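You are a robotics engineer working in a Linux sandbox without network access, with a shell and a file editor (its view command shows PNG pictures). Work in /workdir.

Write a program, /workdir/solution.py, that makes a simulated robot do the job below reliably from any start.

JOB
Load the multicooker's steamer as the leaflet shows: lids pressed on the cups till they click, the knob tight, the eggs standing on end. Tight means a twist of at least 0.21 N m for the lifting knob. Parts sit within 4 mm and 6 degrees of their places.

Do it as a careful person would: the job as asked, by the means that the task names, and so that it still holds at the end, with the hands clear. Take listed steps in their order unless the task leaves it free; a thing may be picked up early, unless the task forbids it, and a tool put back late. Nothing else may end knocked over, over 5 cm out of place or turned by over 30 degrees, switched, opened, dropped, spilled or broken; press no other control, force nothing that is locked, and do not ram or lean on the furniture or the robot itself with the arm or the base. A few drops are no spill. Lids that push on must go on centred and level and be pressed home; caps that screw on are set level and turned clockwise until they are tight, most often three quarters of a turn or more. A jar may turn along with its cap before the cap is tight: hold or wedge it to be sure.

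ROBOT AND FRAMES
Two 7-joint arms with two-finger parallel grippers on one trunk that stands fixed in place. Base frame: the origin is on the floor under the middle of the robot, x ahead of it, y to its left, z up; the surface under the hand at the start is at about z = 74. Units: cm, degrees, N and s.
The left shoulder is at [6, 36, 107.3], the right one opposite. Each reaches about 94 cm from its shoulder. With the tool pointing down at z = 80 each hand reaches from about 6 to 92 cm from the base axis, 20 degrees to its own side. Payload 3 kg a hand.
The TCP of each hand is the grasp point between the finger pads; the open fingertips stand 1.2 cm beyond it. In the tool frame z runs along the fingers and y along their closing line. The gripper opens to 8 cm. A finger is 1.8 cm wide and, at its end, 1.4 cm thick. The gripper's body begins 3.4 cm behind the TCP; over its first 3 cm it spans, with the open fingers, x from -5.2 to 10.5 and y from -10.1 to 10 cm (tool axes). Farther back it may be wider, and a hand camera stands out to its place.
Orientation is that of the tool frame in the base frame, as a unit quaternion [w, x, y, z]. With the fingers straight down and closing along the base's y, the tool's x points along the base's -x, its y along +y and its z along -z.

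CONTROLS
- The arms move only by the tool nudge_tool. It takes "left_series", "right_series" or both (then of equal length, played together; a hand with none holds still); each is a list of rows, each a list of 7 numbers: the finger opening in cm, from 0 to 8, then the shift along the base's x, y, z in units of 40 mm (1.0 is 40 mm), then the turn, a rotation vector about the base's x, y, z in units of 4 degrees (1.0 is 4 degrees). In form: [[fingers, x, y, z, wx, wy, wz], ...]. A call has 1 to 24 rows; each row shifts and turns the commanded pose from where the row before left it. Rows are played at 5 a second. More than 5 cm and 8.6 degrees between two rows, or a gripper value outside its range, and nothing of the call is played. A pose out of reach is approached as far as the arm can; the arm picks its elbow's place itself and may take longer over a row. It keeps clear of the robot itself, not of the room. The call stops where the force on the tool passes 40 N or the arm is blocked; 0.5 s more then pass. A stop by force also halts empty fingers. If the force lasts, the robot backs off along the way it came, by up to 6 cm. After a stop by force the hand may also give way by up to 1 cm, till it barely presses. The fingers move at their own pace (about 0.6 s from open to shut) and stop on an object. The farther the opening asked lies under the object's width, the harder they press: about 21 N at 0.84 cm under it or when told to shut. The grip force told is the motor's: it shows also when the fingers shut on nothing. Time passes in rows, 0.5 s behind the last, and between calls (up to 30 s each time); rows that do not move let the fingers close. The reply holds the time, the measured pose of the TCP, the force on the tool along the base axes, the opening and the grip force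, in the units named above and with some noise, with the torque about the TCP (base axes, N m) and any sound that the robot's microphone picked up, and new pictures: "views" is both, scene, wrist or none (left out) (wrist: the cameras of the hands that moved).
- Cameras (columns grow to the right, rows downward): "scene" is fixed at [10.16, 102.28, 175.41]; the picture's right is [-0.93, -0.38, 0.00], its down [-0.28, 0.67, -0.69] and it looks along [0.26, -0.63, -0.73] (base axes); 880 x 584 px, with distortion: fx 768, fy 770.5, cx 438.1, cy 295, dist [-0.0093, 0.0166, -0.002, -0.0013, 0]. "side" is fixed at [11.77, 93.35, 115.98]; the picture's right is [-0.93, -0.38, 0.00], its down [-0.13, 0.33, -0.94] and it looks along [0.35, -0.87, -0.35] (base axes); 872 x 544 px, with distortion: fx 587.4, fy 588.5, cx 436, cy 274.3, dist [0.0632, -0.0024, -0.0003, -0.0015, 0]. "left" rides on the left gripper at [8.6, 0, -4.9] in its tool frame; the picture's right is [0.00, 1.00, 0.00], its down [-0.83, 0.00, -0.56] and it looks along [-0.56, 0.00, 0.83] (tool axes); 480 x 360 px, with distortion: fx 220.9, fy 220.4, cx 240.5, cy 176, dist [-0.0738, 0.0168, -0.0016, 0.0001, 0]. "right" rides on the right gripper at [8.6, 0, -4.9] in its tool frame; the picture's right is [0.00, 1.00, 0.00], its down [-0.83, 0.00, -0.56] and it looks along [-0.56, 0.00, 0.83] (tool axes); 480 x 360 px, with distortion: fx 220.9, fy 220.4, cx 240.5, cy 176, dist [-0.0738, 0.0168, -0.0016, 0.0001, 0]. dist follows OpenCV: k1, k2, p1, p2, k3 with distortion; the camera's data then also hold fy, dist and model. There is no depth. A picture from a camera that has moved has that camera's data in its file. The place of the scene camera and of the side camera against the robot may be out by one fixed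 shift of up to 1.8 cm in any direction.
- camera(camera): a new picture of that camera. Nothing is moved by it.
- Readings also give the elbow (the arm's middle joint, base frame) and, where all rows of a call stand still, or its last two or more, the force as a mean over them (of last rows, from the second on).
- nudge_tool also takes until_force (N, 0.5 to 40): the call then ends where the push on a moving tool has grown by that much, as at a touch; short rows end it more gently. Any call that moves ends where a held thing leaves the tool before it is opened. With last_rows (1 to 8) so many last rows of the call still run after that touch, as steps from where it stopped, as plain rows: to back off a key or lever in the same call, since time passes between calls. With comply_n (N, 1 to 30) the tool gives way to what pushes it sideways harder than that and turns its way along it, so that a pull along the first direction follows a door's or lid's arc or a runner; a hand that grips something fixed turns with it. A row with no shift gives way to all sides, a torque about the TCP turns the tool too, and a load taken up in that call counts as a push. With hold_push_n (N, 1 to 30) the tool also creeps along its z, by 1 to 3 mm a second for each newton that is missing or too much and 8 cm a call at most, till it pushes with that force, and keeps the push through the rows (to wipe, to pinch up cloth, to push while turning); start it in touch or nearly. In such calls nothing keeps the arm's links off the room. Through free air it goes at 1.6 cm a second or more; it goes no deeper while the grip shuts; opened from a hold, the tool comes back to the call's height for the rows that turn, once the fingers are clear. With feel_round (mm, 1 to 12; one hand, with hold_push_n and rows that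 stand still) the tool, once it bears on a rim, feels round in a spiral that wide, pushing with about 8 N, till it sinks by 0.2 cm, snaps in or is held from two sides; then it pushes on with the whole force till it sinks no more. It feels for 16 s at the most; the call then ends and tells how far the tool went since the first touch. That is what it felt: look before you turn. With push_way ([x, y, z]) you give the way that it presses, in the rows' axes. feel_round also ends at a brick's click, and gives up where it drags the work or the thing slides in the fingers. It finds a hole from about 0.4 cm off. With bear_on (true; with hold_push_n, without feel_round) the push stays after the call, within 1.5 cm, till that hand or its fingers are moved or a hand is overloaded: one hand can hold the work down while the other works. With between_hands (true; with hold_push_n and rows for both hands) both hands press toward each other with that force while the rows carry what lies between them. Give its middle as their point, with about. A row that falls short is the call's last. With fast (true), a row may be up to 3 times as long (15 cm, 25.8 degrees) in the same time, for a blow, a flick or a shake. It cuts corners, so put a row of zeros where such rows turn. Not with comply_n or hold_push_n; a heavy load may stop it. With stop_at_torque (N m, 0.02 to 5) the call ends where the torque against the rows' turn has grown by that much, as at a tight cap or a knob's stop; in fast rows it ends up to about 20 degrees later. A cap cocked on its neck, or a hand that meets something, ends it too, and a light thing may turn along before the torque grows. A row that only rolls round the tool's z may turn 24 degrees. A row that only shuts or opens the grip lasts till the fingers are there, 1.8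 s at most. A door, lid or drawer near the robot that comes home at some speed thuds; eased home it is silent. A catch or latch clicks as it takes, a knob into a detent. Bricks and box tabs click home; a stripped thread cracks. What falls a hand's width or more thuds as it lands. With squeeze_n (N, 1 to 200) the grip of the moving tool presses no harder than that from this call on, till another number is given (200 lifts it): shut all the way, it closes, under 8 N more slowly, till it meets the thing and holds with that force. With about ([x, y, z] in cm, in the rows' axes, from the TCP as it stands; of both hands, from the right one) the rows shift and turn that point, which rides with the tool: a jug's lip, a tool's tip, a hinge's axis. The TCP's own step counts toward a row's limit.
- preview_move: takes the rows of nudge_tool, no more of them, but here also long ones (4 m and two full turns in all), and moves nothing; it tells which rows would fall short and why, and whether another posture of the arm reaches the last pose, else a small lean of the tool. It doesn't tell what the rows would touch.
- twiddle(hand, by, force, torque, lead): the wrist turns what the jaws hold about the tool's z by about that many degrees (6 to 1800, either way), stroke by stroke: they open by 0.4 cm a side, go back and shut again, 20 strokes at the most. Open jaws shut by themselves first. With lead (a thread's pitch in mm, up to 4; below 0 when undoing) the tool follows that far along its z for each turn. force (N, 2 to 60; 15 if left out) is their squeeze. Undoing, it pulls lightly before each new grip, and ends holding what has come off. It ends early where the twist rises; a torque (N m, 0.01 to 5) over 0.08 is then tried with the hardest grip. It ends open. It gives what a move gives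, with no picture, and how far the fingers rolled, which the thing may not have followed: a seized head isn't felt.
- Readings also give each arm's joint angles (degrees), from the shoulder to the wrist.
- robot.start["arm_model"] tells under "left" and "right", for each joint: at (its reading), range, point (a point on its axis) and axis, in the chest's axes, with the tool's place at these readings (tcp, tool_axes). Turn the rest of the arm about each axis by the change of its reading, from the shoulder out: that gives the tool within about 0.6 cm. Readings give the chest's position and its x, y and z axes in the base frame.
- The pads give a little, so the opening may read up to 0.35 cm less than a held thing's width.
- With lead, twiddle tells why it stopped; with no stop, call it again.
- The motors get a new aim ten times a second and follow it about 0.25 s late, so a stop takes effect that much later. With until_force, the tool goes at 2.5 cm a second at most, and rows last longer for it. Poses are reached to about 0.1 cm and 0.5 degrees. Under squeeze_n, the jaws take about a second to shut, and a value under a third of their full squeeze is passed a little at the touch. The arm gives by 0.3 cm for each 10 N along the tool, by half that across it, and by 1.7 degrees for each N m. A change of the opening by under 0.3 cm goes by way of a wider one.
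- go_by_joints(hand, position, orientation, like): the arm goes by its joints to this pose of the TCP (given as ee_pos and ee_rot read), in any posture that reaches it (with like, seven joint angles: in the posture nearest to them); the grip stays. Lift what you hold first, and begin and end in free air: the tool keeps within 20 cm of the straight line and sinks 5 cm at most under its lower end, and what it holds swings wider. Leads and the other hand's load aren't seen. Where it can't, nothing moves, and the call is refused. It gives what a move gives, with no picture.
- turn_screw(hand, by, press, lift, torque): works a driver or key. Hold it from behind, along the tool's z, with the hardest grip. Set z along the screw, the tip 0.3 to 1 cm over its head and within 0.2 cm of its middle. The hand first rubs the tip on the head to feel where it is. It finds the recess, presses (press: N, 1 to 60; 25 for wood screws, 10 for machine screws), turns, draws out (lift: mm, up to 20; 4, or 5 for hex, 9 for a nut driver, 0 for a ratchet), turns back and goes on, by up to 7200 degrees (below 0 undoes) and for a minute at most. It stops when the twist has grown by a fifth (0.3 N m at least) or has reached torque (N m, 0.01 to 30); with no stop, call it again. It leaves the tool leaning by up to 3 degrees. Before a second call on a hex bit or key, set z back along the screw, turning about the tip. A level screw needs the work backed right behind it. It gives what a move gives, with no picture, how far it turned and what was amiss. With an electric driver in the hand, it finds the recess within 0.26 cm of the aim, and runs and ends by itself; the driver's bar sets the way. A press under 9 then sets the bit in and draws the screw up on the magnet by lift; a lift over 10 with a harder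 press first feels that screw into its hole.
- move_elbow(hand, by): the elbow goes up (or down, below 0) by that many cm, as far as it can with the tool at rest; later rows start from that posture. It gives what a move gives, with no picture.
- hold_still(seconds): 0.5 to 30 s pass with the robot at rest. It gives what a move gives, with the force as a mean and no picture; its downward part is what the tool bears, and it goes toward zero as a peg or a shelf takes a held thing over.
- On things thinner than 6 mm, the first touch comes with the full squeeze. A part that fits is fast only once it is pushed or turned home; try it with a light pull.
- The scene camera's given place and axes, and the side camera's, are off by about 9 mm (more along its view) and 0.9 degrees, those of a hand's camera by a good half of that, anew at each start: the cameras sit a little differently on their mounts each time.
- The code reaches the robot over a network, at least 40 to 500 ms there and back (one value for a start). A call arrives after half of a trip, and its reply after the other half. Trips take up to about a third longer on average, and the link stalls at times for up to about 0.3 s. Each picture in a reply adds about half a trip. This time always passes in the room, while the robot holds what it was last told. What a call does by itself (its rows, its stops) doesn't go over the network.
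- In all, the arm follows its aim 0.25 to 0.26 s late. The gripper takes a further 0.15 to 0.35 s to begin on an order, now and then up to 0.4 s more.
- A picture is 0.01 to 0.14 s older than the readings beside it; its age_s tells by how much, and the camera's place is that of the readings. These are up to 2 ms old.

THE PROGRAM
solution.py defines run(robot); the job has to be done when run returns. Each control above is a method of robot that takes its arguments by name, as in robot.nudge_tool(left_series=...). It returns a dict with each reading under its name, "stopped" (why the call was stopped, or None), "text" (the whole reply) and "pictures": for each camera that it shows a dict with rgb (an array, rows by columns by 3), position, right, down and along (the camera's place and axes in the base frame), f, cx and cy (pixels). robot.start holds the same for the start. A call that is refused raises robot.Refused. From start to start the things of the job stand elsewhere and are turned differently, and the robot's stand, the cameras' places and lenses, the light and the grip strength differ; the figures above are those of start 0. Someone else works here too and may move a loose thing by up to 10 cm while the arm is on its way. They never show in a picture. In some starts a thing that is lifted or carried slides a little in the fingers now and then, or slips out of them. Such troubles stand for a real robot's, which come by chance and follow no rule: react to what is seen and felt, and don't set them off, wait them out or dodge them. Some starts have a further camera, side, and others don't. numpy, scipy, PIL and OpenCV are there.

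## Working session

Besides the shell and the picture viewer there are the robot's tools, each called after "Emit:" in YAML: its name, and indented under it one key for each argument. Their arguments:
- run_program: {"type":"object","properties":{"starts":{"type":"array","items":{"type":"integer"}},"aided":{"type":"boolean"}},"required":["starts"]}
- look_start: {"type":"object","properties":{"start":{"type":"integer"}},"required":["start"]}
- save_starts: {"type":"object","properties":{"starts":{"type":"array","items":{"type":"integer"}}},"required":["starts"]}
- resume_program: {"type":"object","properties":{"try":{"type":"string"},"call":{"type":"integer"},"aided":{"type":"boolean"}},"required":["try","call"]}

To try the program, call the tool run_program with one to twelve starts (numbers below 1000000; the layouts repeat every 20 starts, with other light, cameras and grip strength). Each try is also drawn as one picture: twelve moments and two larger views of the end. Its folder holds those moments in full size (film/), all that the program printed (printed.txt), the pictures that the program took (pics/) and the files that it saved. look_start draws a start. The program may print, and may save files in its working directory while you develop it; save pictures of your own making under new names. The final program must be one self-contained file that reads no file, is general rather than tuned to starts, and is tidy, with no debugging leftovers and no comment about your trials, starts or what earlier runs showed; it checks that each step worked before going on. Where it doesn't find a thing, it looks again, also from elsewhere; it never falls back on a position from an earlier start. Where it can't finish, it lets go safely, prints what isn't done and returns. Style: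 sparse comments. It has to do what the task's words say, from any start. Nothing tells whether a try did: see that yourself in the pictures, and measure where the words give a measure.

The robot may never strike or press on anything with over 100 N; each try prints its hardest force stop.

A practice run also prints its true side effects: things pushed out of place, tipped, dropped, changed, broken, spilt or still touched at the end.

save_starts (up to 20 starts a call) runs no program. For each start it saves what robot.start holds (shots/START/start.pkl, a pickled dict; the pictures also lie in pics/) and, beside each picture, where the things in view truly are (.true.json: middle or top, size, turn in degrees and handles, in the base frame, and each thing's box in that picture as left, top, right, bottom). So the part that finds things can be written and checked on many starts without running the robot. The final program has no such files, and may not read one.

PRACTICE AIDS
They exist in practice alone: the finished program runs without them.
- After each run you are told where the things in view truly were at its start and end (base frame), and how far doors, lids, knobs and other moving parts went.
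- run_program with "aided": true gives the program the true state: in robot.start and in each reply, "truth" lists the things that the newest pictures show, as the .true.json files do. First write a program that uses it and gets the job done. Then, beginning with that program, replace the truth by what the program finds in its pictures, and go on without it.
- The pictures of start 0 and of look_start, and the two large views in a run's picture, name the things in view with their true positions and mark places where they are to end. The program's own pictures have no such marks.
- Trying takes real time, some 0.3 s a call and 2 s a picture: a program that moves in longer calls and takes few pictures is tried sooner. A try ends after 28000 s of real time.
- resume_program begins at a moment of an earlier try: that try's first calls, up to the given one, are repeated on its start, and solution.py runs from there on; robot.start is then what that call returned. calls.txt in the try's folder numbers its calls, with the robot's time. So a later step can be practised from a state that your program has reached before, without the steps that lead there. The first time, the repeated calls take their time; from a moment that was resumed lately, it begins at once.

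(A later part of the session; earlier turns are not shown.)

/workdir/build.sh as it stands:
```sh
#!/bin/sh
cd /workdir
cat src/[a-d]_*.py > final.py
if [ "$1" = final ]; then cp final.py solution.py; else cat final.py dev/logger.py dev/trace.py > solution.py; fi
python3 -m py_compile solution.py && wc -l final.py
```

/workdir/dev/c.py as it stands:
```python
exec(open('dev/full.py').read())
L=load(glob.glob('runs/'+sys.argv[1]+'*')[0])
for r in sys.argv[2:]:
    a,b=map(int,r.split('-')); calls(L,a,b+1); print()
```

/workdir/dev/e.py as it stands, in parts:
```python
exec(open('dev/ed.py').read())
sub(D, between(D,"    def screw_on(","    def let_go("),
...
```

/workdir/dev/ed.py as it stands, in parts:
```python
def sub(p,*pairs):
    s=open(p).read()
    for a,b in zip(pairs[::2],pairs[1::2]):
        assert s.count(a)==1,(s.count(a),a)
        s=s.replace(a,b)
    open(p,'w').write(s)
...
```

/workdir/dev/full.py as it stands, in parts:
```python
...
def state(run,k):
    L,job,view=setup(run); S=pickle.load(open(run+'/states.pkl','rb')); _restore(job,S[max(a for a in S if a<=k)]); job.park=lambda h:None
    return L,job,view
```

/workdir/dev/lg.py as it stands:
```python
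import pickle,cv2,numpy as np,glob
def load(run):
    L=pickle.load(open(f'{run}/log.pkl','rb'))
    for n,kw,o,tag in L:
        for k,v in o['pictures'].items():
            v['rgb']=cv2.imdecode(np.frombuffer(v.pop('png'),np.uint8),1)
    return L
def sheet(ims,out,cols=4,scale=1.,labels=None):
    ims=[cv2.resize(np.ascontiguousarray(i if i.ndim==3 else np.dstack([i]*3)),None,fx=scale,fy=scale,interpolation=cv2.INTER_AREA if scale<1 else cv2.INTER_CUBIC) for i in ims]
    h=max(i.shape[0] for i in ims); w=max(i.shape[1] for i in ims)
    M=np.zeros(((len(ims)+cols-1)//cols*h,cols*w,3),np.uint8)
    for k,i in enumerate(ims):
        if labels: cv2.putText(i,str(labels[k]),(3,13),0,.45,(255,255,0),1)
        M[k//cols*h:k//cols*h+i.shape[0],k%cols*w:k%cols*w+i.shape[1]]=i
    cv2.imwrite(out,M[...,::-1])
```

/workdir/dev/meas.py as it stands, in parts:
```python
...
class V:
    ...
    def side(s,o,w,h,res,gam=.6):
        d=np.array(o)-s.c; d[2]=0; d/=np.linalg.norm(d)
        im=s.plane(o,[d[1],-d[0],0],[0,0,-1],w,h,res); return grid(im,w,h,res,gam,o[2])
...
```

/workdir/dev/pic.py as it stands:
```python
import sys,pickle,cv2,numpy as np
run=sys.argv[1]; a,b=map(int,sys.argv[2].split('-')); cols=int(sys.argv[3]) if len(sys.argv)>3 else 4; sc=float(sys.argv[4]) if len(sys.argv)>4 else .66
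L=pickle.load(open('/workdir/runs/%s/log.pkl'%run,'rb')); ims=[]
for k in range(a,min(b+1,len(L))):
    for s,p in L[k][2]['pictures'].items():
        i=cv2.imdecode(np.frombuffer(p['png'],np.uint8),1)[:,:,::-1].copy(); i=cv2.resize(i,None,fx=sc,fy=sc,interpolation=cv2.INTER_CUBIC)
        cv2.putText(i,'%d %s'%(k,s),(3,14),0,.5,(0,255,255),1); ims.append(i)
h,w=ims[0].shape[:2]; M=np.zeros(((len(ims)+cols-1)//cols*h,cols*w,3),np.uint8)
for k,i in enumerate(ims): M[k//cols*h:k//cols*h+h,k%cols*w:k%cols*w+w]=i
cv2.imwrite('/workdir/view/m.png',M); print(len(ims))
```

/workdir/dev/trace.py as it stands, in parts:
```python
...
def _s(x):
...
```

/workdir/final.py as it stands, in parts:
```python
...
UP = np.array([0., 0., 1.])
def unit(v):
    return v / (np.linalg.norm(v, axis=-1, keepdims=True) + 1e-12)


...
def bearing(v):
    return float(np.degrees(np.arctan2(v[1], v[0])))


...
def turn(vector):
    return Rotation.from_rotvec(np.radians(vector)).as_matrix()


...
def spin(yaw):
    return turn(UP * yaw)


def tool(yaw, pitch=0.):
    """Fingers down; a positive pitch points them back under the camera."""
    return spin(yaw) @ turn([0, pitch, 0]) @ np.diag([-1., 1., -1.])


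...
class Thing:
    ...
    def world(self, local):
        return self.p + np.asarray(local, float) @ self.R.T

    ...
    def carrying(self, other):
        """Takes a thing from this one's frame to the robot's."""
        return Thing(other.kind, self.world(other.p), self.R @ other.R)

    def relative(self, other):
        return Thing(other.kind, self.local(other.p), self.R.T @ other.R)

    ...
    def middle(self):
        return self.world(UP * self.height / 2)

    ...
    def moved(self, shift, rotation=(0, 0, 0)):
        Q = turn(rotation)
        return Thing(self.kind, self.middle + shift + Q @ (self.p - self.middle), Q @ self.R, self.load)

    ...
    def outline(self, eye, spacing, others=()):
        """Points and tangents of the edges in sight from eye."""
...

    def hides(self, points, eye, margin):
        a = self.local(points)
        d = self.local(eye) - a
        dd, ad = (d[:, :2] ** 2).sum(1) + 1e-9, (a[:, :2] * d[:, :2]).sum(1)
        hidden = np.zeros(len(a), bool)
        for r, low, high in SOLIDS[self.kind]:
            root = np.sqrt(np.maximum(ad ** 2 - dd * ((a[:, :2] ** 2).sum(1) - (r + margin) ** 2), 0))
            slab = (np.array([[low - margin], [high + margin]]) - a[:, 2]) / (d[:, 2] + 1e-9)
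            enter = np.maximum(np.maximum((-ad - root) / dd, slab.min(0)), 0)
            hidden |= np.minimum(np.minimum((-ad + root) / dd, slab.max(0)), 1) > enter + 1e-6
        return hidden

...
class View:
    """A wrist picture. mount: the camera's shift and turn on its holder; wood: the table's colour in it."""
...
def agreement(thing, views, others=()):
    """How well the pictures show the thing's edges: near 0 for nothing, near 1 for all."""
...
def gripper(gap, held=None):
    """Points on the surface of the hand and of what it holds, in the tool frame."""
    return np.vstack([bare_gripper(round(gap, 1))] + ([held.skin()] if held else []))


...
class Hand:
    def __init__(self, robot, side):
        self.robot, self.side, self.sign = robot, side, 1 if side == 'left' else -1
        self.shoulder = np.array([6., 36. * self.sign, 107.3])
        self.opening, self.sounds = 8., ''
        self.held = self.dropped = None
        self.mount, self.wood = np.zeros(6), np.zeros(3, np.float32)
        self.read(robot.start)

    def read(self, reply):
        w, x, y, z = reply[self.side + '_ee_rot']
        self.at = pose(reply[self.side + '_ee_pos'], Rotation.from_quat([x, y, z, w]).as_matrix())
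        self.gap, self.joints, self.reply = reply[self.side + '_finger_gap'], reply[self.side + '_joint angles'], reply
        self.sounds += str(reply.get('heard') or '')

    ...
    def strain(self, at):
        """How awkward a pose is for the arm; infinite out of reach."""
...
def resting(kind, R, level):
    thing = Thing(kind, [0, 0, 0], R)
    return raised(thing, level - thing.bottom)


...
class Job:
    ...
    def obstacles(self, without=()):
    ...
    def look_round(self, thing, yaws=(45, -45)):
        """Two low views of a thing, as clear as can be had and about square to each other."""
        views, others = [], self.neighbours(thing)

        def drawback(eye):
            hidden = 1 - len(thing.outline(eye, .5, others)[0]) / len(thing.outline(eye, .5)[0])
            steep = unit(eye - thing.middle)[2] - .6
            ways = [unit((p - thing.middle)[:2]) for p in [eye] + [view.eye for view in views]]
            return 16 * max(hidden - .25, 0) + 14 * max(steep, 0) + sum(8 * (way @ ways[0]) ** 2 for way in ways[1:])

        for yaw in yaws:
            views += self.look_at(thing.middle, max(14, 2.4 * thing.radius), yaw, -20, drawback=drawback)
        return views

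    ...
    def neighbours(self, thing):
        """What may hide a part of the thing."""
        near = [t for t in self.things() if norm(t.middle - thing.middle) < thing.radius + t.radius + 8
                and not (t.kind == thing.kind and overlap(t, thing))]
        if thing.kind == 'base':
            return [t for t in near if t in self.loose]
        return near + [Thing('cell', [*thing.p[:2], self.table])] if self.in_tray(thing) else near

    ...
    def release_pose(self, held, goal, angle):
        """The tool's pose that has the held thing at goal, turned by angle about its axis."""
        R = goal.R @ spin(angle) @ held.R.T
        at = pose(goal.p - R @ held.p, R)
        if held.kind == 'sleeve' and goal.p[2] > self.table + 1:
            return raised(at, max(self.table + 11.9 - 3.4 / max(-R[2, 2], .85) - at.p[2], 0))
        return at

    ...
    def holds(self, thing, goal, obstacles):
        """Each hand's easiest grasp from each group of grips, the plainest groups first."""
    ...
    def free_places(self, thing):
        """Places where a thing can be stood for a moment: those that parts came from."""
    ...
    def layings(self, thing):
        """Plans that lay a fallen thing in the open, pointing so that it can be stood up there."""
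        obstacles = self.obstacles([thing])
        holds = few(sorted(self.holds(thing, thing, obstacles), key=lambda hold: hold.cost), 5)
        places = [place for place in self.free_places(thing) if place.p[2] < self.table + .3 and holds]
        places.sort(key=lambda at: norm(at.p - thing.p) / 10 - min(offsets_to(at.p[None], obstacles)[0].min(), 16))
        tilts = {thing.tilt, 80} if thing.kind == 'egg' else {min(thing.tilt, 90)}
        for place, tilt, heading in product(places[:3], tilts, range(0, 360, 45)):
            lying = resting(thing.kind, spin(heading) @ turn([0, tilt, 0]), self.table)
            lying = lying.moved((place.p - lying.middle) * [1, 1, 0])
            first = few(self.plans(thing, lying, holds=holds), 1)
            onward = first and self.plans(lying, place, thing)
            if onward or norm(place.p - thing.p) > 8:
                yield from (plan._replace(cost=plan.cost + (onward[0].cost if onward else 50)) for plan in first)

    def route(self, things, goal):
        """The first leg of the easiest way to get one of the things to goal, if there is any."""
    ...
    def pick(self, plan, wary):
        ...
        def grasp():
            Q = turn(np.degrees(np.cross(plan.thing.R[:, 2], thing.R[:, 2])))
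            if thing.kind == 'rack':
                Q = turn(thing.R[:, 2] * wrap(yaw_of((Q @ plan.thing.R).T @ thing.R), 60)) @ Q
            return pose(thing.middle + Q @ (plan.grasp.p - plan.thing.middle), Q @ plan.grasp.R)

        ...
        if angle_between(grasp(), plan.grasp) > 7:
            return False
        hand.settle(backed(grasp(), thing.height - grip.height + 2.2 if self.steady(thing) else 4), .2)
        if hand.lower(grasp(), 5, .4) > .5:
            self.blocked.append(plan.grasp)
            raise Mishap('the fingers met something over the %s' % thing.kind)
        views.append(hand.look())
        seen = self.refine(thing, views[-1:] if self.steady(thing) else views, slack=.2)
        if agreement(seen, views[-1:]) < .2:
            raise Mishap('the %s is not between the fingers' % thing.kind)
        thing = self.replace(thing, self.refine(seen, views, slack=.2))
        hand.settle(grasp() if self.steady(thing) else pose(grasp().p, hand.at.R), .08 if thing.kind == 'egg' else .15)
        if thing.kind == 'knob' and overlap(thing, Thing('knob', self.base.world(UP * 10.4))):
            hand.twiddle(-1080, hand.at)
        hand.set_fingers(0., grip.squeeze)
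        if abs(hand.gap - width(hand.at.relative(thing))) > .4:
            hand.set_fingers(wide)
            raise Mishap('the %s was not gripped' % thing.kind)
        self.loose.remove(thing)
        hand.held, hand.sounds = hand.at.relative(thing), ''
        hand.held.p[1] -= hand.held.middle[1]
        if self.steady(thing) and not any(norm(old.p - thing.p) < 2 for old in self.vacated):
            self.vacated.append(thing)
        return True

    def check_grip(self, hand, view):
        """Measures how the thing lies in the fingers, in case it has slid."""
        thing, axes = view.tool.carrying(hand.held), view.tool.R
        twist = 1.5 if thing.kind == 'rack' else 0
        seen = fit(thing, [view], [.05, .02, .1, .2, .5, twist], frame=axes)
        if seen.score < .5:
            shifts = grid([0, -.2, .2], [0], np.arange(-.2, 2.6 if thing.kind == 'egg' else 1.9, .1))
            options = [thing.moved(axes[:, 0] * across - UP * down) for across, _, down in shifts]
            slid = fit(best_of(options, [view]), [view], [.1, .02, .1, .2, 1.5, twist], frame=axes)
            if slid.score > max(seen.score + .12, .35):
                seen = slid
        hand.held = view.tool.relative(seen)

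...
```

View /workdir/view/m.png

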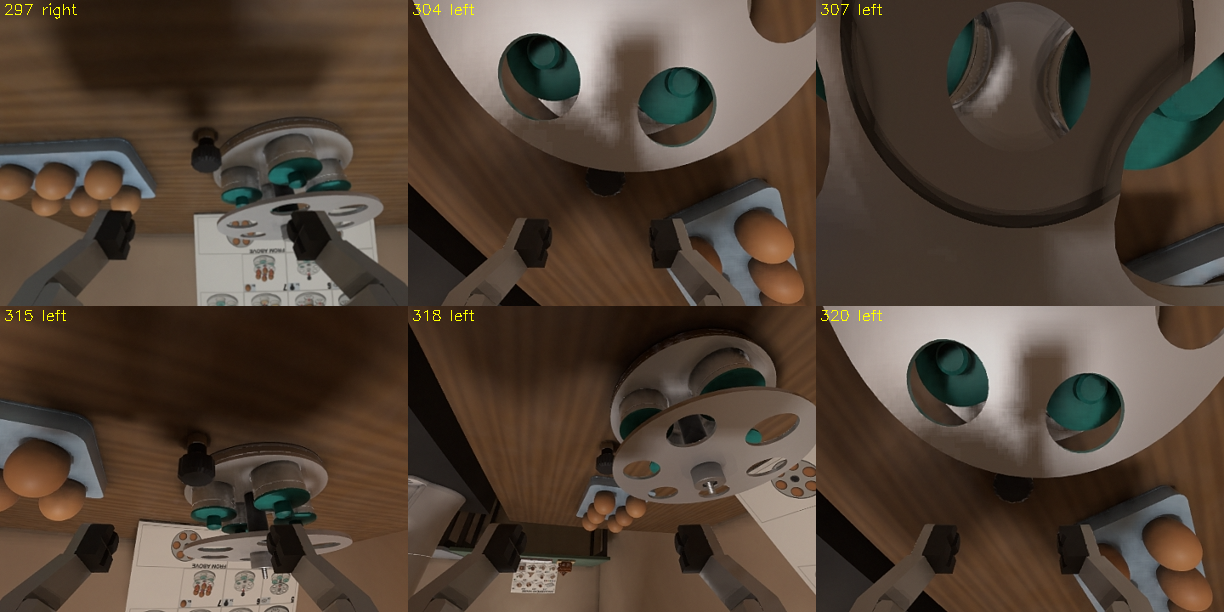

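```bash
cd /workdir; cat > dev/t1.py <<'EOF'
exec(open('dev/full.py').read())
L,job,view=state('runs/031_start135',270)
job.loose=[t for t in job.loose if t.kind!='knob']
k=resting('knob',turn([0,179.3,0]),job.table); k=k.moved(np.r_[42.36-k.p[0],19.5-k.p[1],0.05]); job.loose.append(k)
obs=job.obstacles([k])
H=list(job.holds(k,k,obs)); print(len(H),[(round(h.cost,1),h.hand.side,_s(h.grasp),round(h.grasp.p[2]-job.table,2)) for h in H])
t=time.time(); P=list(job.layings(k)); print(len(P),time.time()-t)
print([_s(p) for p in job.free_places(k)])
for h in H[:2]:
    held=h.grasp.relative(k)
    for tilt in (90,100,110,120):
        out=[]
        for heading in range(0,360,45):
            lying=resting('knob',spin(heading)@turn([0,tilt,0]),job.table); lying=lying.moved(np.r_[45-lying.middle[0],30-lying.middle[1],0])
            at=job.release_pose(held,lying,-bearing(held.R[2])); out.append('%s low%.1f st%.1f'%(_s(at),at.world(gripper(3.9))[:,2].min()-job.table,h.hand.strain(at)))
        print(tilt,out[:3])
EOF
python3 dev/t1.py; sed -n '/install knob/,/install egg/p' runs/031_start132/trace.txt | cut -c1-170 | head -50
```

```text
2 [(np.float64(0.0), 'left', '<42 20 76 y-40 p45>', np.float64(1.92)), (np.float64(1.5), 'right', '<42 20 76 y120 p45>', np.float64(1.92))]
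0 0.08135032653808594
['knob[49.36 14.16 73.99]', 'knob[45.39 34.12 73.99]', 'knob[53.24 47.54 73.99]', 'knob[44.63 48.94 73.99]', 'knob[54.72 9.13 73.99]', 'knob[43.00 -1.84 73.99]', 'knob[52.53 -14.68 73.99]', 'knob[43.03 -13.58 73.99]', 'knob[51.57 55.94 73.99]', 'knob[70.01 40.85 73.99]', 'knob[70.22 32.74 73.99]']
90 ['<45 30 76 y-0 p-44> low-2.4 st32.9', '<45 30 76 y45 p-44> low-2.4 st158.7', '<45 30 76 y90 p-44> low-2.4 st1.4']
100 ['<45 30 76 y-1 p-34> low-0.2 st110.8', '<45 30 76 y44 p-34> low-0.2 st108.2', '<45 30 76 y89 p-34> low-0.2 st1.4']
110 ['<45 30 76 y-1 p-24> low0.5 st51.1', '<45 30 76 y44 p-24> low0.5 st63.3', '<45 30 76 y89 p-24> low0.5 st1.4']
120 ['<45 30 76 y-1 p-14> low0.7 st9.2', '<45 30 76 y44 p-14> low0.7 st28.0', '<45 30 76 y89 p-14> low0.7 st1.5']
90 ['<45 30 76 y1 p-45> low-2.6 st4.0', '<45 30 76 y46 p-45> low-2.6 st75.2', '<45 30 76 y91 p-45> low-2.6 st43.2']
100 ['<45 30 76 y1 p-35> low-0.4 st4.0', '<45 30 76 y46 p-35> low-0.4 st17.6', '<45 30 76 y91 p-35> low-0.4 st9.0']
110 ['<45 30 76 y1 p-25> low0.4 st3.9', '<45 30 76 y46 p-25> low0.4 st3.5', '<45 30 76 y91 p-25> low0.4 st3.5']
120 ['<45 30 76 y1 p-15> low0.7 st4.0', '<45 30 76 y46 p-15> low0.7 st3.5', '<45 30 76 y91 p-15> low0.7 st3.5']
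256 install knob 606s
 257 route -> Plan(4.7 left knob grasp<52 -28 78 y-60 p0> release<77 15 88 y-31 p0>)
  259 spot -> knob[51.89 -27.58 73.99] s0.52
 263 pick -> knob[0.08 -0.00 3.62] t179.6 gap 3.12
268 FORCED DROP knob[76.53 14.52 87.89] gap 0.01 heard 
 268 search knob, [76.52 14.4  90.04]
  274 locate -> knob x1 knob[75.49 12.83 83.67] t76.3 s0.62 cpu42
  274 examine -> 2v knob[76.52 14.51 85.18] t0.2 s0.01 off[-0.01 -0.01 0.79]
  280 locate -> knob x1 knob[75.49 12.79 83.61] t75.1 s0.53 cpu15
 281 route -> Plan(6.7 left knob grasp<74 10 85 y-122 p55> release<77 15 88 y-31 p-20>)
   289 locate -> knob x1 knob[76.55 9.78 75.45] t85.1 s0.59 cpu21
  289 spot -> knob[76.55 9.78 75.45] t85.1 s0.59 cpu21
 289 pick -> False gap 5.21 cpu22
 289 route -> None
 296 unwind -> left
  300 locate -> knob x1 knob[75.58 12.65 83.57] t74.4 s0.62 cpu15
 300 spot -> knob[75.58 12.65 83.57] t74.4 s0.62 cpu15
 305 route -> Plan(5.7 left knob grasp<74 10 85 y-124 p59> release<77 15 88 y-31 p-15>)
   314 locate -> knob x1 knob[75.53 12.79 83.59] t73.9 s0.55 cpu22
  314 spot -> knob[75.53 12.79 83.60] t74.4 s0.55 cpu22
 319 pick -> knob[1.01 0.00 3.49] t164.8 gap 3.11 cpu23
 322 check_grip -> knob[1.03 0.01 3.48] t164.5
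 322 follow_base -> True s0.69 ERR[-0.06 0.08 -0.01] T0 y-0.5
  333 twiddle -> [(None, 840.0), (None, 900.0), ('the twist at the wrist rose to the torque asked for', 313.0)]
 335 screw_on -> True off[-0.26 -0.18 0.36]  M-0.09
 338 follow_base -> True s0.65 ERR[-0.04 0.08 -0.01] T0 y0.5
 338 examine -> 1v knob[76.40 14.47 84.42] t0.6 s0.57 off[-0.04 -0.01 0.03]
338 install egg 1057s
```

```bash
cd /workdir; awk '/FORCED DROP egg/{c++} c>=1' runs/031_start123/trace.txt | grep -vE "follow_base -> True|unwind" | sed -E 's/ -> / /; s/^ +//; s/([[ s-])0\./\1./g' | cut -c1-165 | head -120
```

```text
302 FORCED DROP egg[52.15 -.17 76.47] gap 2.65 heard 
305 search egg, [52.24 -.01 79.74]
312 locate egg x1 egg[53.66 1.09 76.75] t99.7 s.82 ERR[.04 .00 -.03] T102 cpu12
312 examine 2v egg[52.31 14.12 81.77] t1.0 s.03 off[-.01 -.00 .40]
312 examine 2v egg[47.12 17.34 81.56] t1.4 s.08 off[-.00 -.00 .19]
312 examine 2v egg[52.07 7.10 82.00] t15.3 s.36 off[-.02 -.10 .53]
312 examine 2v egg[41.91 14.00 81.73] t8.1 s.15 off[.04 -.05 .33]
312 examine 2v egg[47.00 4.59 81.59] t8.8 s.22 off[-.00 .02 .19]
312 examine 2v egg[41.12 8.75 81.40] t14.5 s.27 off[.06 .02 -.06]
318 locate egg x1 egg[53.67 .87 76.72] t98.8 s.73 ERR[.03 -.03 -.02] T102 cpu6
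319 route Plan(4.3 right egg grasp<49 -12 78 y40 p0> release<52 14 85 y59 p0>) cpu4
322 spot egg[48.88 -12.04 74.69] s.82 ERR[-.02 -.04 .03] T0
327 pick egg[-.06 -.02 3.46] t179.7 gap 4.33
331 check_grip egg[-.08 -.02 3.46] t179.7 ERR[.02 .01 .02] T0
334 seat True off[.02 -.05 .00]  M0.02
337 examine 1v egg[52.38 14.11 81.37] t0.1 s.76 off[.01 -.03 .00] ERR[-.03 .00 .01] T1
345 examine 3v egg[52.43 14.11 81.36] t1.0 s.78 off[.02 -.03 -.01] ERR[-.02 .01 .00] T1
345 install egg 1036s
346 route Plan(4.0 right egg grasp<49 -19 78 y20 p0> release<47 17 85 y119 p0>) cpu3
349 spot egg[48.91 -18.82 74.69] s.83 ERR[-.09 -.02 .03] T0
354 pick egg[-.02 -.00 3.37] t179.7 gap 4.37
358 check_grip egg[-.03 -.01 3.38] t179.8 ERR[-.04 -.04 .01] T0
362 seat True off[.05 -.03 -.00]  M0.01
365 examine 1v egg[47.09 17.35 81.36] t0.1 s.79 off[.04 -.00 -.01] ERR[-.00 .05 -.00] T0
372 examine 3v egg[47.12 17.33 81.34] t0.5 s.77 off[.05 .00 -.03] ERR[.01 .05 -.02] T0
372 install egg 1096s
373 route Plan(4.7 right egg grasp<56 -19 78 y50 p-8> release<52 8 85 y119 p-8>) cpu3
376 spot egg[55.72 -18.81 74.69] s.75 ERR[-.08 -.01 .03] T0
380 pick egg[.44 -.00 3.34] t172.0 gap 4.32
382 FORCED DROP egg[45.07 -3.82 76.47] gap 3.29 heard 
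385 search egg, [46.53 -1.29 79.3 ]
392 locate egg x1 egg[42.82 -4.22 76.35] t92.9 s.83 ERR[.06 .05 .01] T88 cpu11
392 examine 2v egg[52.48 8.02 81.39] t4.3 s.12 off[.05 .00 .01]
392 examine 2v egg[41.75 14.37 81.56] t2.3 s.01 off[.01 -.01 .19]
392 examine 2v egg[46.68 4.57 81.62] t8.3 s.16 off[.08 -.02 .22]
392 examine 2v egg[41.69 8.57 81.36] t9.6 s.09 off[-.01 -.02 -.06]
399 locate egg x1 egg[42.72 -4.18 76.03] t87.0 s.75 ERR[.03 .03 -.02] T88 cpu6
403 route Plan(5.3 left egg grasp<56 -12 78 y-30 p0> release<52 8 85 y-61 p0>)
406 locate egg x1 egg[57.10 -12.52 74.69] s.75 ERR[.00 -.02 .03] T0
406 review 
412 locate egg x2 egg[57.51 -5.77 74.69] s.87 ERR[-.09 -.07 .03] T1 cpu4
412 spot RAISED Mishap('the egg was not where it had been')
414 route Plan(10.0 right egg grasp<57 -13 78 y30 p-8> release<52 8 85 y119 p-8>)
422 locate egg x1 egg[57.02 -12.53 74.69] s.82 ERR[-.08 -.03 .03] T0 cpu6
422 spot egg[57.02 -12.53 74.69] s.82 ERR[-.08 -.03 .03] T0 cpu7
427 pick egg[.52 -.01 3.43] t172.0 gap 4.34 cpu7
431 review 
438 route Plan(4.8 left egg grasp<57 -6 78 y-20 p0> release<52 8 85 y-61 p0>)
449 locate egg x1 egg[57.53 -5.71 74.69] s.84 ERR[.03 -.01 .03] T1 cpu6
449 spot egg[57.53 -5.71 74.69] s.84 ERR[.03 -.01 .03] T1 cpu6
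454 pick egg[.05 .01 3.39] t179.7 gap 4.32 cpu7
457 check_grip egg[.09 .01 3.49] t179.7 ERR[-.48 .82 1.13] T70
461 check_grip egg[.07 .01 3.41] t179.7 ERR[-.54 .85 1.21] T72
461 seat False off[.06 -.05 1.82]  M0.01
464 check_grip egg[.09 .00 3.50] t179.7 ERR[-.51 .90 1.07] T72
468 check_grip egg[.47 .01 4.61] t178.9 ERR[-.74 1.20 -.05] T74
468 seat False off[-.08 .01 1.75]  M0.00
471 check_grip egg[.46 .00 4.56] t178.9 ERR[-.88 1.03 .00] T75
475 check_grip egg[.46 .00 4.56] t178.9 ERR[-.85 1.07 -.07] T76
475 seat False off[-.04 -.14 .72]  M0.02
476 put_aside left
476 set_down left, egg[48.85 -5.23 74.69] s.75
478 check_grip egg[.46 .00 4.57] t178.9 ERR[-.93 .97 .03] T76
483 check_grip egg[.47 .00 4.57] t178.9 ERR[-.88 .98 -.05] T76
483 seat False off[.06 .01 .72]  M0.00
485 search egg, [48.85 -5.23 74.69]
491 locate egg x2 egg[62.98 -7.51 76.04] t34.3 s.66 cpu11
491 examine 2v egg[52.89 7.89 81.42] t13.7 s.29 off[-.07 .05 -.03]
491 examine 2v egg[41.64 14.38 81.38] t0.6 s.06 off[-.02 .01 .00]
491 examine 2v egg[46.84 4.53 81.80] t9.2 s.14 off[-.02 .04 .39]
491 examine 2v egg[41.71 7.94 81.57] t5.4 s.27 off[-.01 -.00 .19]
498 locate egg x1 egg[51.90 -8.01 77.62] t76.7 s.70 ERR[.01 .00 .08] T76 cpu6
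500 review 
506 locate egg x1 egg[43.26 -1.86 74.02] s.62 ERR[-.14 -.06 .76] T76 cpu4
509 route Plan(18.8 right egg grasp<50 -6 78 y134 p18> release<52 8 85 y109 p-55>) cpu11
519 locate egg x1 egg[51.90 -8.00 77.53] t75.6 s.80 ERR[.01 .00 .04] T76 cpu9
519 spot egg[51.90 -8.00 77.53] t75.6 s.80 ERR[.01 .00 .04] T76 cpu9
522 pick RAISED Mishap('the fingers met something over the egg')
528 route Plan(7.0 left egg grasp<50 -6 78 y-47 p10> release<27 -14 76 y-90 p10>) cpu17
541 locate egg x1 egg[51.89 -8.03 77.62] t77.1 s.80 ERR[.01 -.00 .06] T76 cpu8
541 spot egg[51.89 -8.04 77.62] t77.1 s.80 ERR[.01 -.00 .06] T76 cpu8
544 pick RAISED Mishap('the fingers met something over the egg')
547 route Plan(8.8 left egg grasp<50 -6 78 y-47 p30> release<27 -14 76 y-90 p30>) cpu17
556 locate egg x1 egg[51.89 -8.02 77.64] t76.8 s.77 ERR[.00 .01 .09] T76 cpu7
556 spot egg[51.89 -8.02 77.64] t76.8 s.77 ERR[.00 .01 .09] T76 cpu7
559 pick RAISED Mishap('the fingers met something over the egg')
561 review 
568 route Plan(8.6 left egg grasp<50 -6 78 y-62 p0> release<41 44 76 y75 p0>) cpu16
579 locate egg x1 egg[51.92 -7.96 77.65] t76.6 s.78 ERR[.01 .04 .11] T76 cpu8
579 spot egg[51.92 -7.96 77.65] t76.6 s.78 ERR[.01 .04 .11] T76 cpu8
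585 pick egg[-3.12 .69 1.25] t106.4 gap 4.40 cpu8
585 set_down left, egg[41.02 47.61 75.45] t73.3
590 check_grip egg[-3.13 .71 1.22] t106.4 ERR[-.01 -.03 .11] T71
593 seat True off[.01 -.03 -.00]  M0.01
596 route Plan(4.2 left egg grasp<43 -2 77 y-80 p15> release<52 8 85 y-61 p15>)
608 locate egg x1 egg[41.59 -3.88 75.62] t77.9 s.80 ERR[.04 -.01 .12] T76 cpu5
608 spot egg[41.59 -3.88 75.62] t77.9 s.80 ERR[.04 -.01 .12] T76 cpu5
608 pick False gap 6.08 cpu5
609 route Plan(9.9 left egg grasp<41 44 76 y-90 p58> release<52 8 85 y139 p-15>)
620 locate egg x1 egg[41.14 47.17 75.95] t84.4 s.77 ERR[-.03 -.05 .03] T86 cpu4
620 spot egg[41.14 47.17 75.95] t84.4 s.77 ERR[-.03 -.05 .03] T86 cpu4
620 pick False gap 6.08 cpu4
621 route Plan(14.8 left egg grasp<41 44 76 y-93 p54> release<52 8 85 y139 p-30>) cpu14
632 locate egg x1 egg[41.12 47.18 75.96] t84.3 s.74 ERR[-.03 -.04 .04] T86 cpu3
632 spot egg[41.12 47.18 75.96] t84.3 s.74 ERR[-.03 -.04 .04] T86 cpu3
638 pick egg[1.61 .00 2.99] t151.3 gap 4.32 cpu4
643 check_grip egg[1.64 .00 3.04] t151.3 ERR[.02 -.12 .05] T2
647 seat True off[.08 -.04 .03]  M0.01
650 examine 1v egg[52.25 7.88 81.42] t0.5 s.80 off[.02 -.02 .05] ERR[.03 -.01 .06] T3
660 examine 3v egg[52.37 7.81 81.40] t3.5 s.83 off[.02 -.00 .03] ERR[.03 .01 .04] T3
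668 examine 5v egg[52.34 7.80 81.41] t3.4 s.81 off[.02 .01 .04] ERR[.02 .02 .05] T3
668 install egg 1946s
669 route Plan(11.0 left egg grasp<44 -1 76 y-117 p30> release<27 -14 76 y-77 p28>) cpu7
677 locate egg x1 egg[41.55 -3.87 75.57] t76.5 s.81 ERR[-.00 -.03 .14] T76 cpu4
677 spot egg[41.55 -3.87 75.57] t76.5 s.81 ERR[-.00 -.03 .14] T76 cpu5
681 pick egg[-3.16 -.72 -.93] t72.2 gap 4.40 cpu5
681 set_down left, egg[26.76 -17.76 75.64] t77.9
684 check_grip egg[-3.14 -.73 -.90] t72.2 ERR[.01 .02 .13] T78
687 seat True off[.06 -.08 .07]  M-.03
693 route Plan(5.5 right egg grasp<27 -14 76 y90 p58> release<42 14 85 y9 p-20>)
```

```bash
cd /workdir; python3 dev/c.py 031_start123 424-431 | cut -c1-200; python3 dev/c.py 031_start123 451-458 | cut -c1-200; python3 dev/pic.py 031_start123 449-468 3 .85
```

```text
424 1251s nudge r 12 g6.0 [ 0.04 -0.01 -4.53] {'until_force': 5} -> [ 56.96 -12.52  78.02] y30.2 gap 5.99 F [-0.3  0.3  0.3]  
425 1252s nudge r 1 g6.0 [0. 0. 0.] {'views': 'wrist'} -> [ 56.95 -12.53  78.03] y30.2 gap 5.99 F [ 0.   -0.28 -0.13]  
426 1253s nudge r 3 g6.0 [ 0.08 -0.01  0.06] {'until_force': 8} -> [ 57.05 -12.5   78.16] y29.8 gap 5.99 F [ 0.   0.  -0.3]  
427 1255s nudge r 2 g0.0 [0. 0. 0.] {'squeeze_n': 10} -> [ 57.05 -12.5   78.16] y29.8 gap 4.34 F [ 0.05  0.21 -0.04]  
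428 1262s nudge r 24 g0.0 [-5.49  0.    1.78] {} -> [ 51.58 -12.65  79.86] y29.8 gap 4.34 F [ 0.8  0.7 -0.8]  
429 1266s nudge r 18 g0.0 [-0.85  6.3   8.15] {} -> [50.68 -6.24 88.07] y57.0 gap 2.32 F [ 0.  -0.6  0.4] stopped in row 18 (right hand): the held thing left the tool crash
430 1268s nudge r 2 g3.1 [0. 0. 0.] {'squeeze_n': 200} -> [50.68 -6.22 88.12] y57.0 gap 3.14 F [-0.03  0.1   0.2 ]  
431 1269s nudge r 5 g3.1 [0. 0. 7.] {} -> [50.67 -6.27 95.09] y57.0 gap 3.14 F [-0.2 -0.4  0.1]  

451 1326s nudge l 12 g6.0 [ 0.01 -0.   -4.46] {'until_force': 5} -> [57.43 -5.69 78.09] y-20.1 gap 6.1 F [-0.8  0.1  0. ]  
452 1326s nudge l 1 g6.0 [0. 0. 0.] {'views': 'wrist'} -> [57.44 -5.68 78.11] y-20.1 gap 6.1 F [ 0.17 -0.02  0.27]  
453 1328s nudge l 3 g6.0 [ 0.09 -0.02 -0.02] {'until_force': 8} -> [57.59 -5.7  78.09] y-20.0 gap 6.1 F [0.9 0.1 0.2]  
454 1330s nudge l 2 g0.0 [0. 0. 0.] {'squeeze_n': 10} -> [57.59 -5.7  78.08] y-19.9 gap 4.32 F [-0.04 -0.03  0.1 ]  
455 1334s nudge l 16 g0.0 [-5.9   0.3   1.78] {} -> [51.68 -5.51 80.07] y-29.0 gap 4.19 F [-0.7 -0.9  3.3]  
456 1339s nudge l 22 g0.0 [ 0.58 13.4   8.64] {} -> [52.17  7.95 88.49] y-61.2 gap 4.19 F [ 0.8  0.3 -0.4]  
457 1340s nudge l 1 g0.0 [0. 0. 0.] {'views': 'wrist'} -> [52.17  7.94 88.48] y-61.2 gap 4.19 F [-0.19 -0.3  -0.8 ]  
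458 1342s nudge l 4 g0.0 [ 0.17 -0.1  -1.67] {'until_force': 8} -> [52.39  7.84 86.78] y-61.2 gap 4.19 F [-0.5  0.2 -0.4]  

6
```

View /workdir/view/m.png

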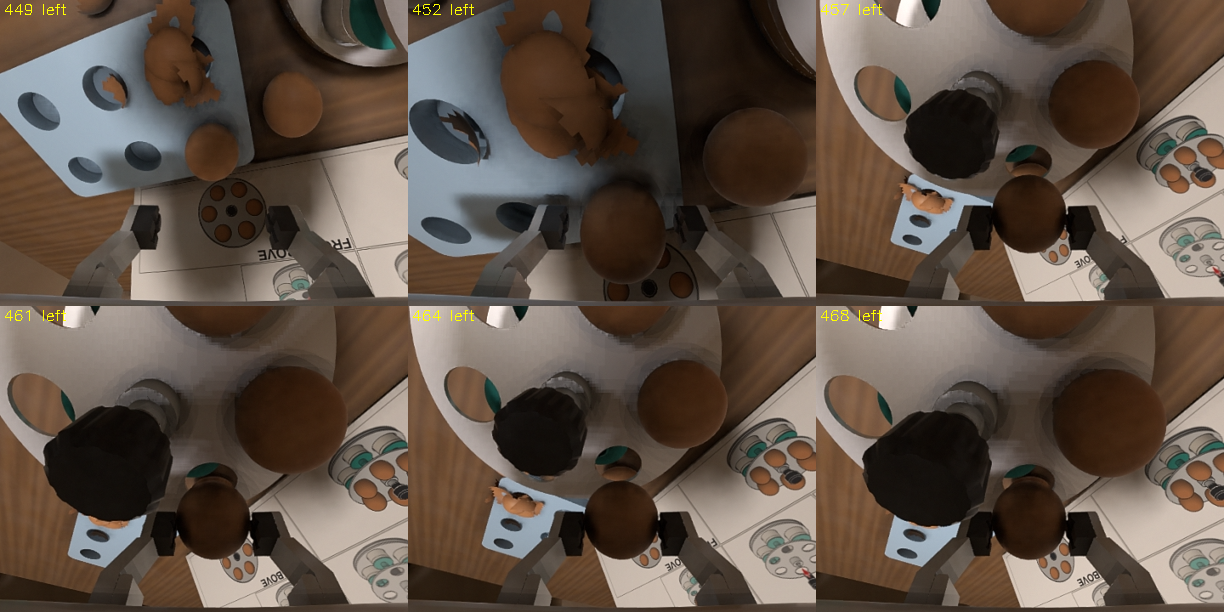

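```bash
cd /workdir; awk '/FORCED DROP egg/{c++} c>=1' runs/031_start129/trace.txt | grep -vE "follow_base -> True|examine -> [12]v|examine -> 3v" | sed -E 's/ -> / /; s/^ +//; s/([[ s-])0\./\1./g' | cut -c1-140 | awk '$1>520' | head -90
```

```text
523 unwind right
528 locate egg x1 egg[44.38 -40.59 74.06] s.80 ERR[-.02 .01 .10] T0 cpu4
528 spot egg[44.38 -40.59 74.06] s.80 ERR[-.02 .01 .10] T0 cpu4
535 pick egg[.42 .01 3.38] t172.3 gap 4.28 cpu5
536 FORCED DROP egg[44.35 -40.61 76.12] gap 3.01 heard 
539 search egg, [ 50.18 -20.05  79.35]
545 locate egg x0  cpu8
548 locate egg x1 egg[45.74 -40.33 76.01] t84.1 s.84 ERR[.07 .10 .10] T86 cpu25
554 locate egg x1 egg[45.63 -40.33 76.02] t85.6 s.81 ERR[.00 .06 .03] T86
554 review 
561 route Plan(14.9 right egg grasp<48 -38 76 y35 p38> release<50 4 85 y-22 p-50>)
566 unwind right
571 locate egg x1 egg[45.67 -40.33 75.96] t84.4 s.83 ERR[.04 .05 .04] T86 cpu3
571 spot egg[45.67 -40.33 75.96] t84.4 s.83 ERR[.04 .05 .04] T86 cpu3
577 pick egg[2.57 .01 2.25] t131.1 gap 4.30 cpu4
582 unwind RAISED Mishap('a move was refused (it found no way there; nothing moved)')
586 check_grip egg[2.57 .01 2.23] t131.1 ERR[-.54 .18 -1.00] T0
590 check_grip egg[2.57 .01 2.22] t131.1 ERR[-.48 .16 -1.10] T0
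590 seat False off[-.11 .13 -.56]  M0.01
593 check_grip egg[2.57 .01 2.23] t131.1 ERR[-.42 .14 -1.07] T0
597 check_grip egg[2.56 .01 2.21] t131.1 ERR[-.52 .19 -.99] T0
597 seat False off[-.07 .00 -.56]  M-.04
598 put_aside right
602 search egg, [49.94  4.06 83.74]
611 locate egg x1 egg[50.24 5.98 82.25] t35.6 s.76 ERR[-.09 .24 .36] T9 cpu13
618 locate egg x1 egg[51.41 1.00 84.89] t89.7 s.57 ERR[.12 -.52 .71] T9 cpu4
618 review 
625 unwind right
626 route Plan(7.9 left egg grasp<50 4 85 y-24 p-9> release<50 4 85 y-12 p0>)
636 unwind left
638 locate egg x1 egg[47.08 6.08 84.72] t88.0 s.52 ERR[-.64 .44 .61] T9 cpu6
638 spot egg[50.51 3.88 81.35] t9.0 s.81 ERR[.03 .01 -.04] T9 cpu6
643 pick egg[-.10 -.06 3.32] t178.6 gap 4.30 cpu7
645 check_grip egg[-.11 -.06 3.31] t178.6 ERR[-.00 .04 -.01] T1
648 seat True off[.13 -.03 -.11]  M0.00
658 install egg 1959s
661 unwind left
662 route Plan(11.0 right egg grasp<44 -23 76 y-1 p0> release<34 18 76 y135 p0>) cpu6
671 locate egg x1 egg[44.09 -26.03 76.29] t89.4 s.77 ERR[-.06 .01 .11] T91 cpu4
671 spot egg[44.09 -26.03 76.29] t89.4 s.77 ERR[-.06 .01 .11] T91 cpu4
676 pick egg[-.07 -2.84 .01] t87.9 gap 5.57 cpu4
676 set_down right, egg[36.12 19.84 76.30] t91.4
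680 check_grip egg[-.33 -2.84 .03] t88.0 ERR[.02 -.03 .09] T92
683 seat True off[.10 -.20 .04]  M-.01
688 route Plan(9.6 left egg grasp<34 17 76 y-135 p56> release<53 -6 85 y38 p-35>)
698 locate egg x1 egg[36.53 19.68 75.97] t86.8 s.71 ERR[-.03 .04 -.07] T86 cpu3
698 spot egg[36.53 19.68 75.97] t86.8 s.71 ERR[-.03 .04 -.07] T86 cpu3
698 pick False gap 6.50 cpu4
699 route Plan(12.8 left egg grasp<34 17 76 y-139 p52> release<53 -6 85 y38 p-35>)
711 locate egg x1 egg[36.50 19.69 75.96] t86.6 s.72 ERR[-.03 .03 -.08] T86 cpu3
711 spot egg[36.51 19.68 75.95] t86.5 s.72 ERR[-.03 .02 -.08] T86 cpu3
718 pick egg[2.02 -.07 2.70] t143.3 gap 4.31 cpu4
724 check_grip egg[2.02 -.07 2.74] t143.3 ERR[.02 .02 -.02] T3
728 seat True off[-.05 .01 -.06]  M0.02
738 install egg 2182s
741 route Plan(12.8 right egg grasp<42 -0 78 y175 p10> release<30 7 78 y90 p35>) cpu4
756 locate egg x1 egg[38.52 .24 76.00] t86.4 s.71 ERR[-.08 -.08 -.02] T86 cpu3
756 spot egg[38.52 .24 76.00] t86.4 s.71 ERR[-.08 -.08 -.02] T86 cpu3
756 pick False gap 6.03 cpu4
757 route Plan(12.2 right egg grasp<42 -0 76 y156 p20> release<30 6 76 y76 p25>) cpu4
768 unwind right
771 locate egg x1 egg[38.53 .19 76.05] t86.0 s.76 ERR[-.06 -.06 .05] T86 cpu4
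771 spot egg[38.53 .19 76.05] t86.0 s.76 ERR[-.06 -.06 .05] T86 cpu5
774 pick RAISED Mishap('the egg is not between the fingers')
777 route Plan(12.0 right egg grasp<42 -0 76 y158 p20> release<30 6 76 y76 p24>) cpu5
788 locate egg x1 egg[38.53 .28 76.03] t85.6 s.75 ERR[-.08 -.06 .05] T86 cpu4
788 spot egg[38.53 .28 76.03] t85.6 s.75 ERR[-.08 -.06 .05] T86 cpu4
792 pick egg[-3.19 .75 -.98] t74.6 gap 4.42 cpu5
792 set_down right, egg[29.70 9.32 75.77] t80.0
795 check_grip egg[-3.20 .75 -.94] t74.6 ERR[.05 -.11 .13] T79
799 seat True off[.10 .02 .05]  M0.02
804 unwind right
805 route Plan(22.1 left egg grasp<30 6 76 y-90 p55> release<52 -24 78 y-50 p-25>) cpu9
817 locate egg x1 egg[30.00 9.20 75.99] t86.1 s.74 ERR[-.07 -.02 -.01] T87 cpu3
817 spot egg[30.01 9.20 75.99] t86.0 s.74 ERR[-.07 -.02 -.01] T87 cpu3
817 pick False gap 6.04 cpu4
818 route Plan(23.2 left egg grasp<30 6 76 y-94 p56> release<52 -24 78 y-50 p-30>) cpu9
830 locate egg x1 egg[30.00 9.21 76.05] t87.6 s.75 ERR[-.07 -.02 -.04] T87 cpu3
830 spot egg[30.00 9.21 76.05] t87.6 s.75 ERR[-.07 -.02 -.04] T87 cpu4
835 pick egg[1.63 -.07 2.96] t149.9 gap 4.31 cpu4
835 set_down left, egg[51.62 -23.59 74.73] s.83
839 check_grip egg[1.63 -.08 3.01] t149.9 ERR[-.01 -.07 -.06] T1
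843 seat True off[.01 .00 -.07]  M-.01
848 route Plan(11.5 right egg grasp<52 -24 78 y30 p0> release<49 -2 85 y18 p0>)
858 unwind right
860 locate egg x1 egg[51.62 -23.53 74.73] s.90 ERR[.02 .07 .07] T1 cpu6
860 spot egg[51.62 -23.53 74.73] s.90 ERR[.02 .07 .07] T1 cpu6
865 pick egg[.03 .01 3.41] t179.7 gap 4.30 cpu7
869 check_grip egg[.06 .03 3.40] t179.7 ERR[-.04 -.01 -.01] T1
872 seat True off[.03 -.03 .05]  M-.03
```

```bash
cd /workdir; ls -d runs/02[2-9]_* runs/030_* | sed -E 's/_start.*//' | uniq -c | tr '\n' ' '; echo; cat runs/022_*/printed.txt runs/023_*/printed.txt runs/027_*/printed.txt runs/030_*/printed.txt | sort | uniq -c | sort -rn | cut -c1-120 | head -24; grep -h "FORCED DROP lid\|FORCED DROP cup" runs/*/trace.txt | cut -c1-100; grep -l "FORCED DROP lid" runs/*/trace.txt
```

```text
      4 runs/022      12 runs/023      12 runs/024       4 runs/025       8 runs/026      12 runs/027       4 runs/028       4 runs/029      12 runs/030 
     36 The steamer is loaded.
     25 Trying again: no way was found to move the knob.
     16 Trying again: no way was found to move the lid.
      6 Trying again: the right arm fell short.
      5 Trying again: the egg does not sit right.
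      4 Trying again: the egg slipped out of the fingers.
      4 Trying again: the cup slipped out of the fingers.
      3 Trying again: the knob slipped out of the fingers.
      3 Trying again: the knob did not go into its place.
      3 Trying again: the cup is not between the fingers.
      2 Trying again: the sleeve slipped out of the fingers.
      2 Trying again: the lid is not between the fingers.
      2 Trying again: the left arm was stopped on its way.
      2 Not done: 6 egg(s) not in place, 1 knob(s) not in place, knob not tight.
      2 Giving up: the knob could not be put in its place.
      1 Trying again: the rack slipped out of the fingers.
      1 Trying again: the lid did not go into its place.
      1 Trying again: the knob does not sit right.
      1 Trying again: the cup did not go into its place.
      1 Not done: 1 rack(s) not in place, 2 lid(s) not in place, 6 egg(s) not in place, 1 sleeve(s) not in place, 1 knob
      1 Not done: 1 egg(s) not in place, egg broken.
      1 Giving up: the lid could not be put in its place.
      1 Giving up: the egg could not be put in its place.
65 FORCED DROP cup[36.83 25.15 75.72] 8/49 heard 
133 FORCED DROP lid[36.90 9.23 75.76] 10/57 heard 
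150 FORCED DROP lid[47.65 17.61 77.00] 23/53 heard 
137 FORCED DROP lid[38.68 11.74 75.77] 19/55 heard 
174 FORCED DROP lid[37.18 5.68 75.89] 30/55 heard 
151 FORCED DROP lid[38.20 -11.49 75.81] 14/58 heard 
187 FORCED DROP lid[45.33 1.68 81.65] 35/39 heard 
132 FORCED DROP lid[46.30 29.90 78.21] 34/57 heard 
151 FORCED DROP lid[59.98 26.80 80.46] 33/39 heard 
59 FORCED DROP cup[42.91 24.41 75.82] 6/45 heard 
126 FORCED DROP lid[50.78 -10.29 78.38] 6/33 heard 
144 FORCED DROP lid[48.97 -6.11 78.42] 27/40 heard 
116 FORCED DROP lid[61.70 0.24 78.32] 20/42 heard 
148 FORCED DROP lid[35.57 -1.39 75.93] 4/47 heard 
112 FORCED DROP lid[49.81 30.08 80.86] 39/60 heard 
179 FORCED DROP lid[43.42 8.45 80.39] 50/66 heard 
85 FORCED DROP cup[34.08 18.16 75.87] 27/60 heard 
138 FORCED DROP lid[57.46 6.11 80.80] 47/52 heard 
60 FORCED DROP cup[37.28 4.85 78.19] 24/51 heard 
185 FORCED DROP lid[46.92 -4.31 78.46] 21/33 heard 
115 FORCED DROP cup[29.55 15.48 75.83] gap 4.12 heard 
runs/024_start40/trace.txt
runs/024_start41/trace.txt
runs/024_start42/trace.txt
runs/024_start43/trace.txt
runs/024_start44/trace.txt
runs/024_start45/trace.txt
runs/024_start46/trace.txt
runs/024_start47/trace.txt
runs/024_start48/trace.txt
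runs/024_start49/trace.txt
runs/024_start51/trace.txt
```

```bash
cd /workdir; cat dev/ed.py; cat > dev/e1.py <<'EOF'
exec(open('dev/ed.py').read())
sub(D, """        views, others = [], self.neighbours(thing)

        def drawback(eye):
            hidden = 1 - len(thing.outline(eye, .5, others)[0]) / len(thing.outline(eye, .5)[0])
            steep = unit(eye - thing.middle)[2] - .6
""", """        views, others = [], self.neighbours(thing)

        def drawback(eye):
            hidden, steep = thing.hidden(eye, others), unit(eye - thing.middle)[2] - .6
""",
"""        if agreement(seen, views[-1:]) < .2:
""", """        if agreement(seen, views[-1:]) < .2 and thing.hidden(views[-1].eye, self.neighbours(thing)) < .5:
""",
"""        tilts = {thing.tilt, 80} if thing.kind == 'egg' else {min(thing.tilt, 90)}
""", """        # What stands on its head need only be tipped till it falls on its side.
        tilts = {thing.tilt, 80} if thing.kind == 'egg' else {min(thing.tilt, 112)}
""",
"""        hand.held, hand.sounds = hand.at.relative(thing), ''
""", """        hand.held, hand.first_down, hand.sounds = hand.at.relative(thing), -UP @ hand.at.R, ''
""",
"""            options = [thing.moved(axes[:, 0] * across - UP * down) for across, _, down in shifts]
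""", """            options = [thing.moved(axes[:, 0] * across + down * depth)
                       for (across, _, depth), down in product(shifts, (-UP, axes @ hand.first_down))]
""")
sub(C, "self.held = self.dropped = None", "self.held = self.dropped = self.first_down = None")
sub(B, """    def hides(self, points, eye, margin):
""", """    def hidden(self, eye, others):
        \"\"\"The share of its edges that the others hide.\"\"\"
        return 1 - len(self.outline(eye, .5, others)[0]) / len(self.outline(eye, .5)[0])

    def hides(self, points, eye, margin):
""")
EOF
python3 dev/e1.py; ./build.sh; cat > dev/t1.py <<'EOF'
exec(open('dev/full.py').read())
L,job,view=state('runs/031_start135',270)
job.loose=[t for t in job.loose if t.kind!='knob']
goal=job.base.carrying(Thing('knob',UP*10.4))
for xy in [(42.36,19.5),(58,14),(70,26),(83,8),(60,1),(30,-20),(50,-30)]:
    k=resting('knob',turn([0,179.3,0]),job.table); k=k.moved(np.r_[xy[0]-k.p[0],xy[1]-k.p[1],0.05]); job.loose.append(k)
    t=time.time(); p=job.route([k],goal); print(xy,_s(p),p and _s(p.goal),'%.0fs'%(time.time()-t)); job.loose.remove(k)
L,job,view=state('runs/031_start120',270)
job.loose=[t for t in job.loose if t.kind!='knob']
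k=Thing('knob',[42.51,-5.55,job.table])
print([round(k.hidden(view(n).eye,job.neighbours(k)),2) for n in (297,304,307,315,318)])
L,job,view=state('runs/031_start129',577)
h=job.hands[1]
for n in (586,590,593):
    v=view(n); g=View(L[577][2] if L[577][2]['pictures'] else view(575).reply,'right',h.mount,h.wood) if 0 else None
    h.read(L[577][2]); 
    e=Thing('egg',[45.67,-40.33,75.96],np.eye(3))
    h.first_down=-UP@h.at.R
    R=turn([0,131.1,0]); 
    for R in (turn([0,131.1,0]),turn([0,-131.1,0])):
        h.held=Thing('egg',[2.57,.01,2.25],R)
        if v.tool.carrying(h.held).tilt<10: break
    job.check_grip(h,v); tr=[t for t in L[n][2]['truth'] if t['name']=='brown egg']; m=v.tool.carrying(h.held).middle
    print(n,_s(h.held),min((m-t['centre'] for t in tr),key=norm))
EOF
python3 dev/t1.py
```

```text
def sub(p,*pairs):
    s=open(p).read()
    for a,b in zip(pairs[::2],pairs[1::2]):
        assert s.count(a)==1,(s.count(a),a)
        s=s.replace(a,b)
    open(p,'w').write(s)
def between(p,a,b):
    s=open(p).read(); i=s.index(a); return s[i:s.index(b,i)]
A,B,C,D='src/a_head.py','src/b_vision.py','src/c_motion.py','src/d_job.py'
1693 final.py
(42.36, 19.5) Plan(51.1 left knob grasp<42 20 76 y-40 p45> release<53 47 76 y-91 p-22>) knob[53.24 49.58 76.96] t112.0 1s
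(58, 14) Plan(56.9 right knob grasp<58 14 76 y160 p45> release<46 34 76 y45 p-24>) knob[43.95 32.68 76.96] t112.0 1s
(70, 26) Plan(51.1 left knob grasp<70 26 76 y60 p45> release<70 41 76 y-44 p-23>) knob[68.56 42.29 76.96] t112.0 1s
(83, 8) None None 0s
(60, 1) None None 0s
(30, -20) Plan(50.8 right knob grasp<30 -20 76 y40 p45> release<43 -2 76 y136 p-22>) knob[44.45 -3.28 76.96] t112.0 1s
(50, -30) Plan(51.3 right knob grasp<50 -30 76 y20 p45> release<43 -2 76 y135 p-22>) knob[44.45 -3.28 76.96] t112.0 1s
[0.0, 0.51, 1.0, 0.0, 0.23]
586 egg[2.57 0.01 2.22] t131.1 [-0.54  0.19 -0.99]
590 egg[2.57 0.01 2.24] t131.1 [-0.47  0.16 -1.12]
593 egg[2.57 0.01 2.24] t131.1 [-0.42  0.15 -1.08]
```

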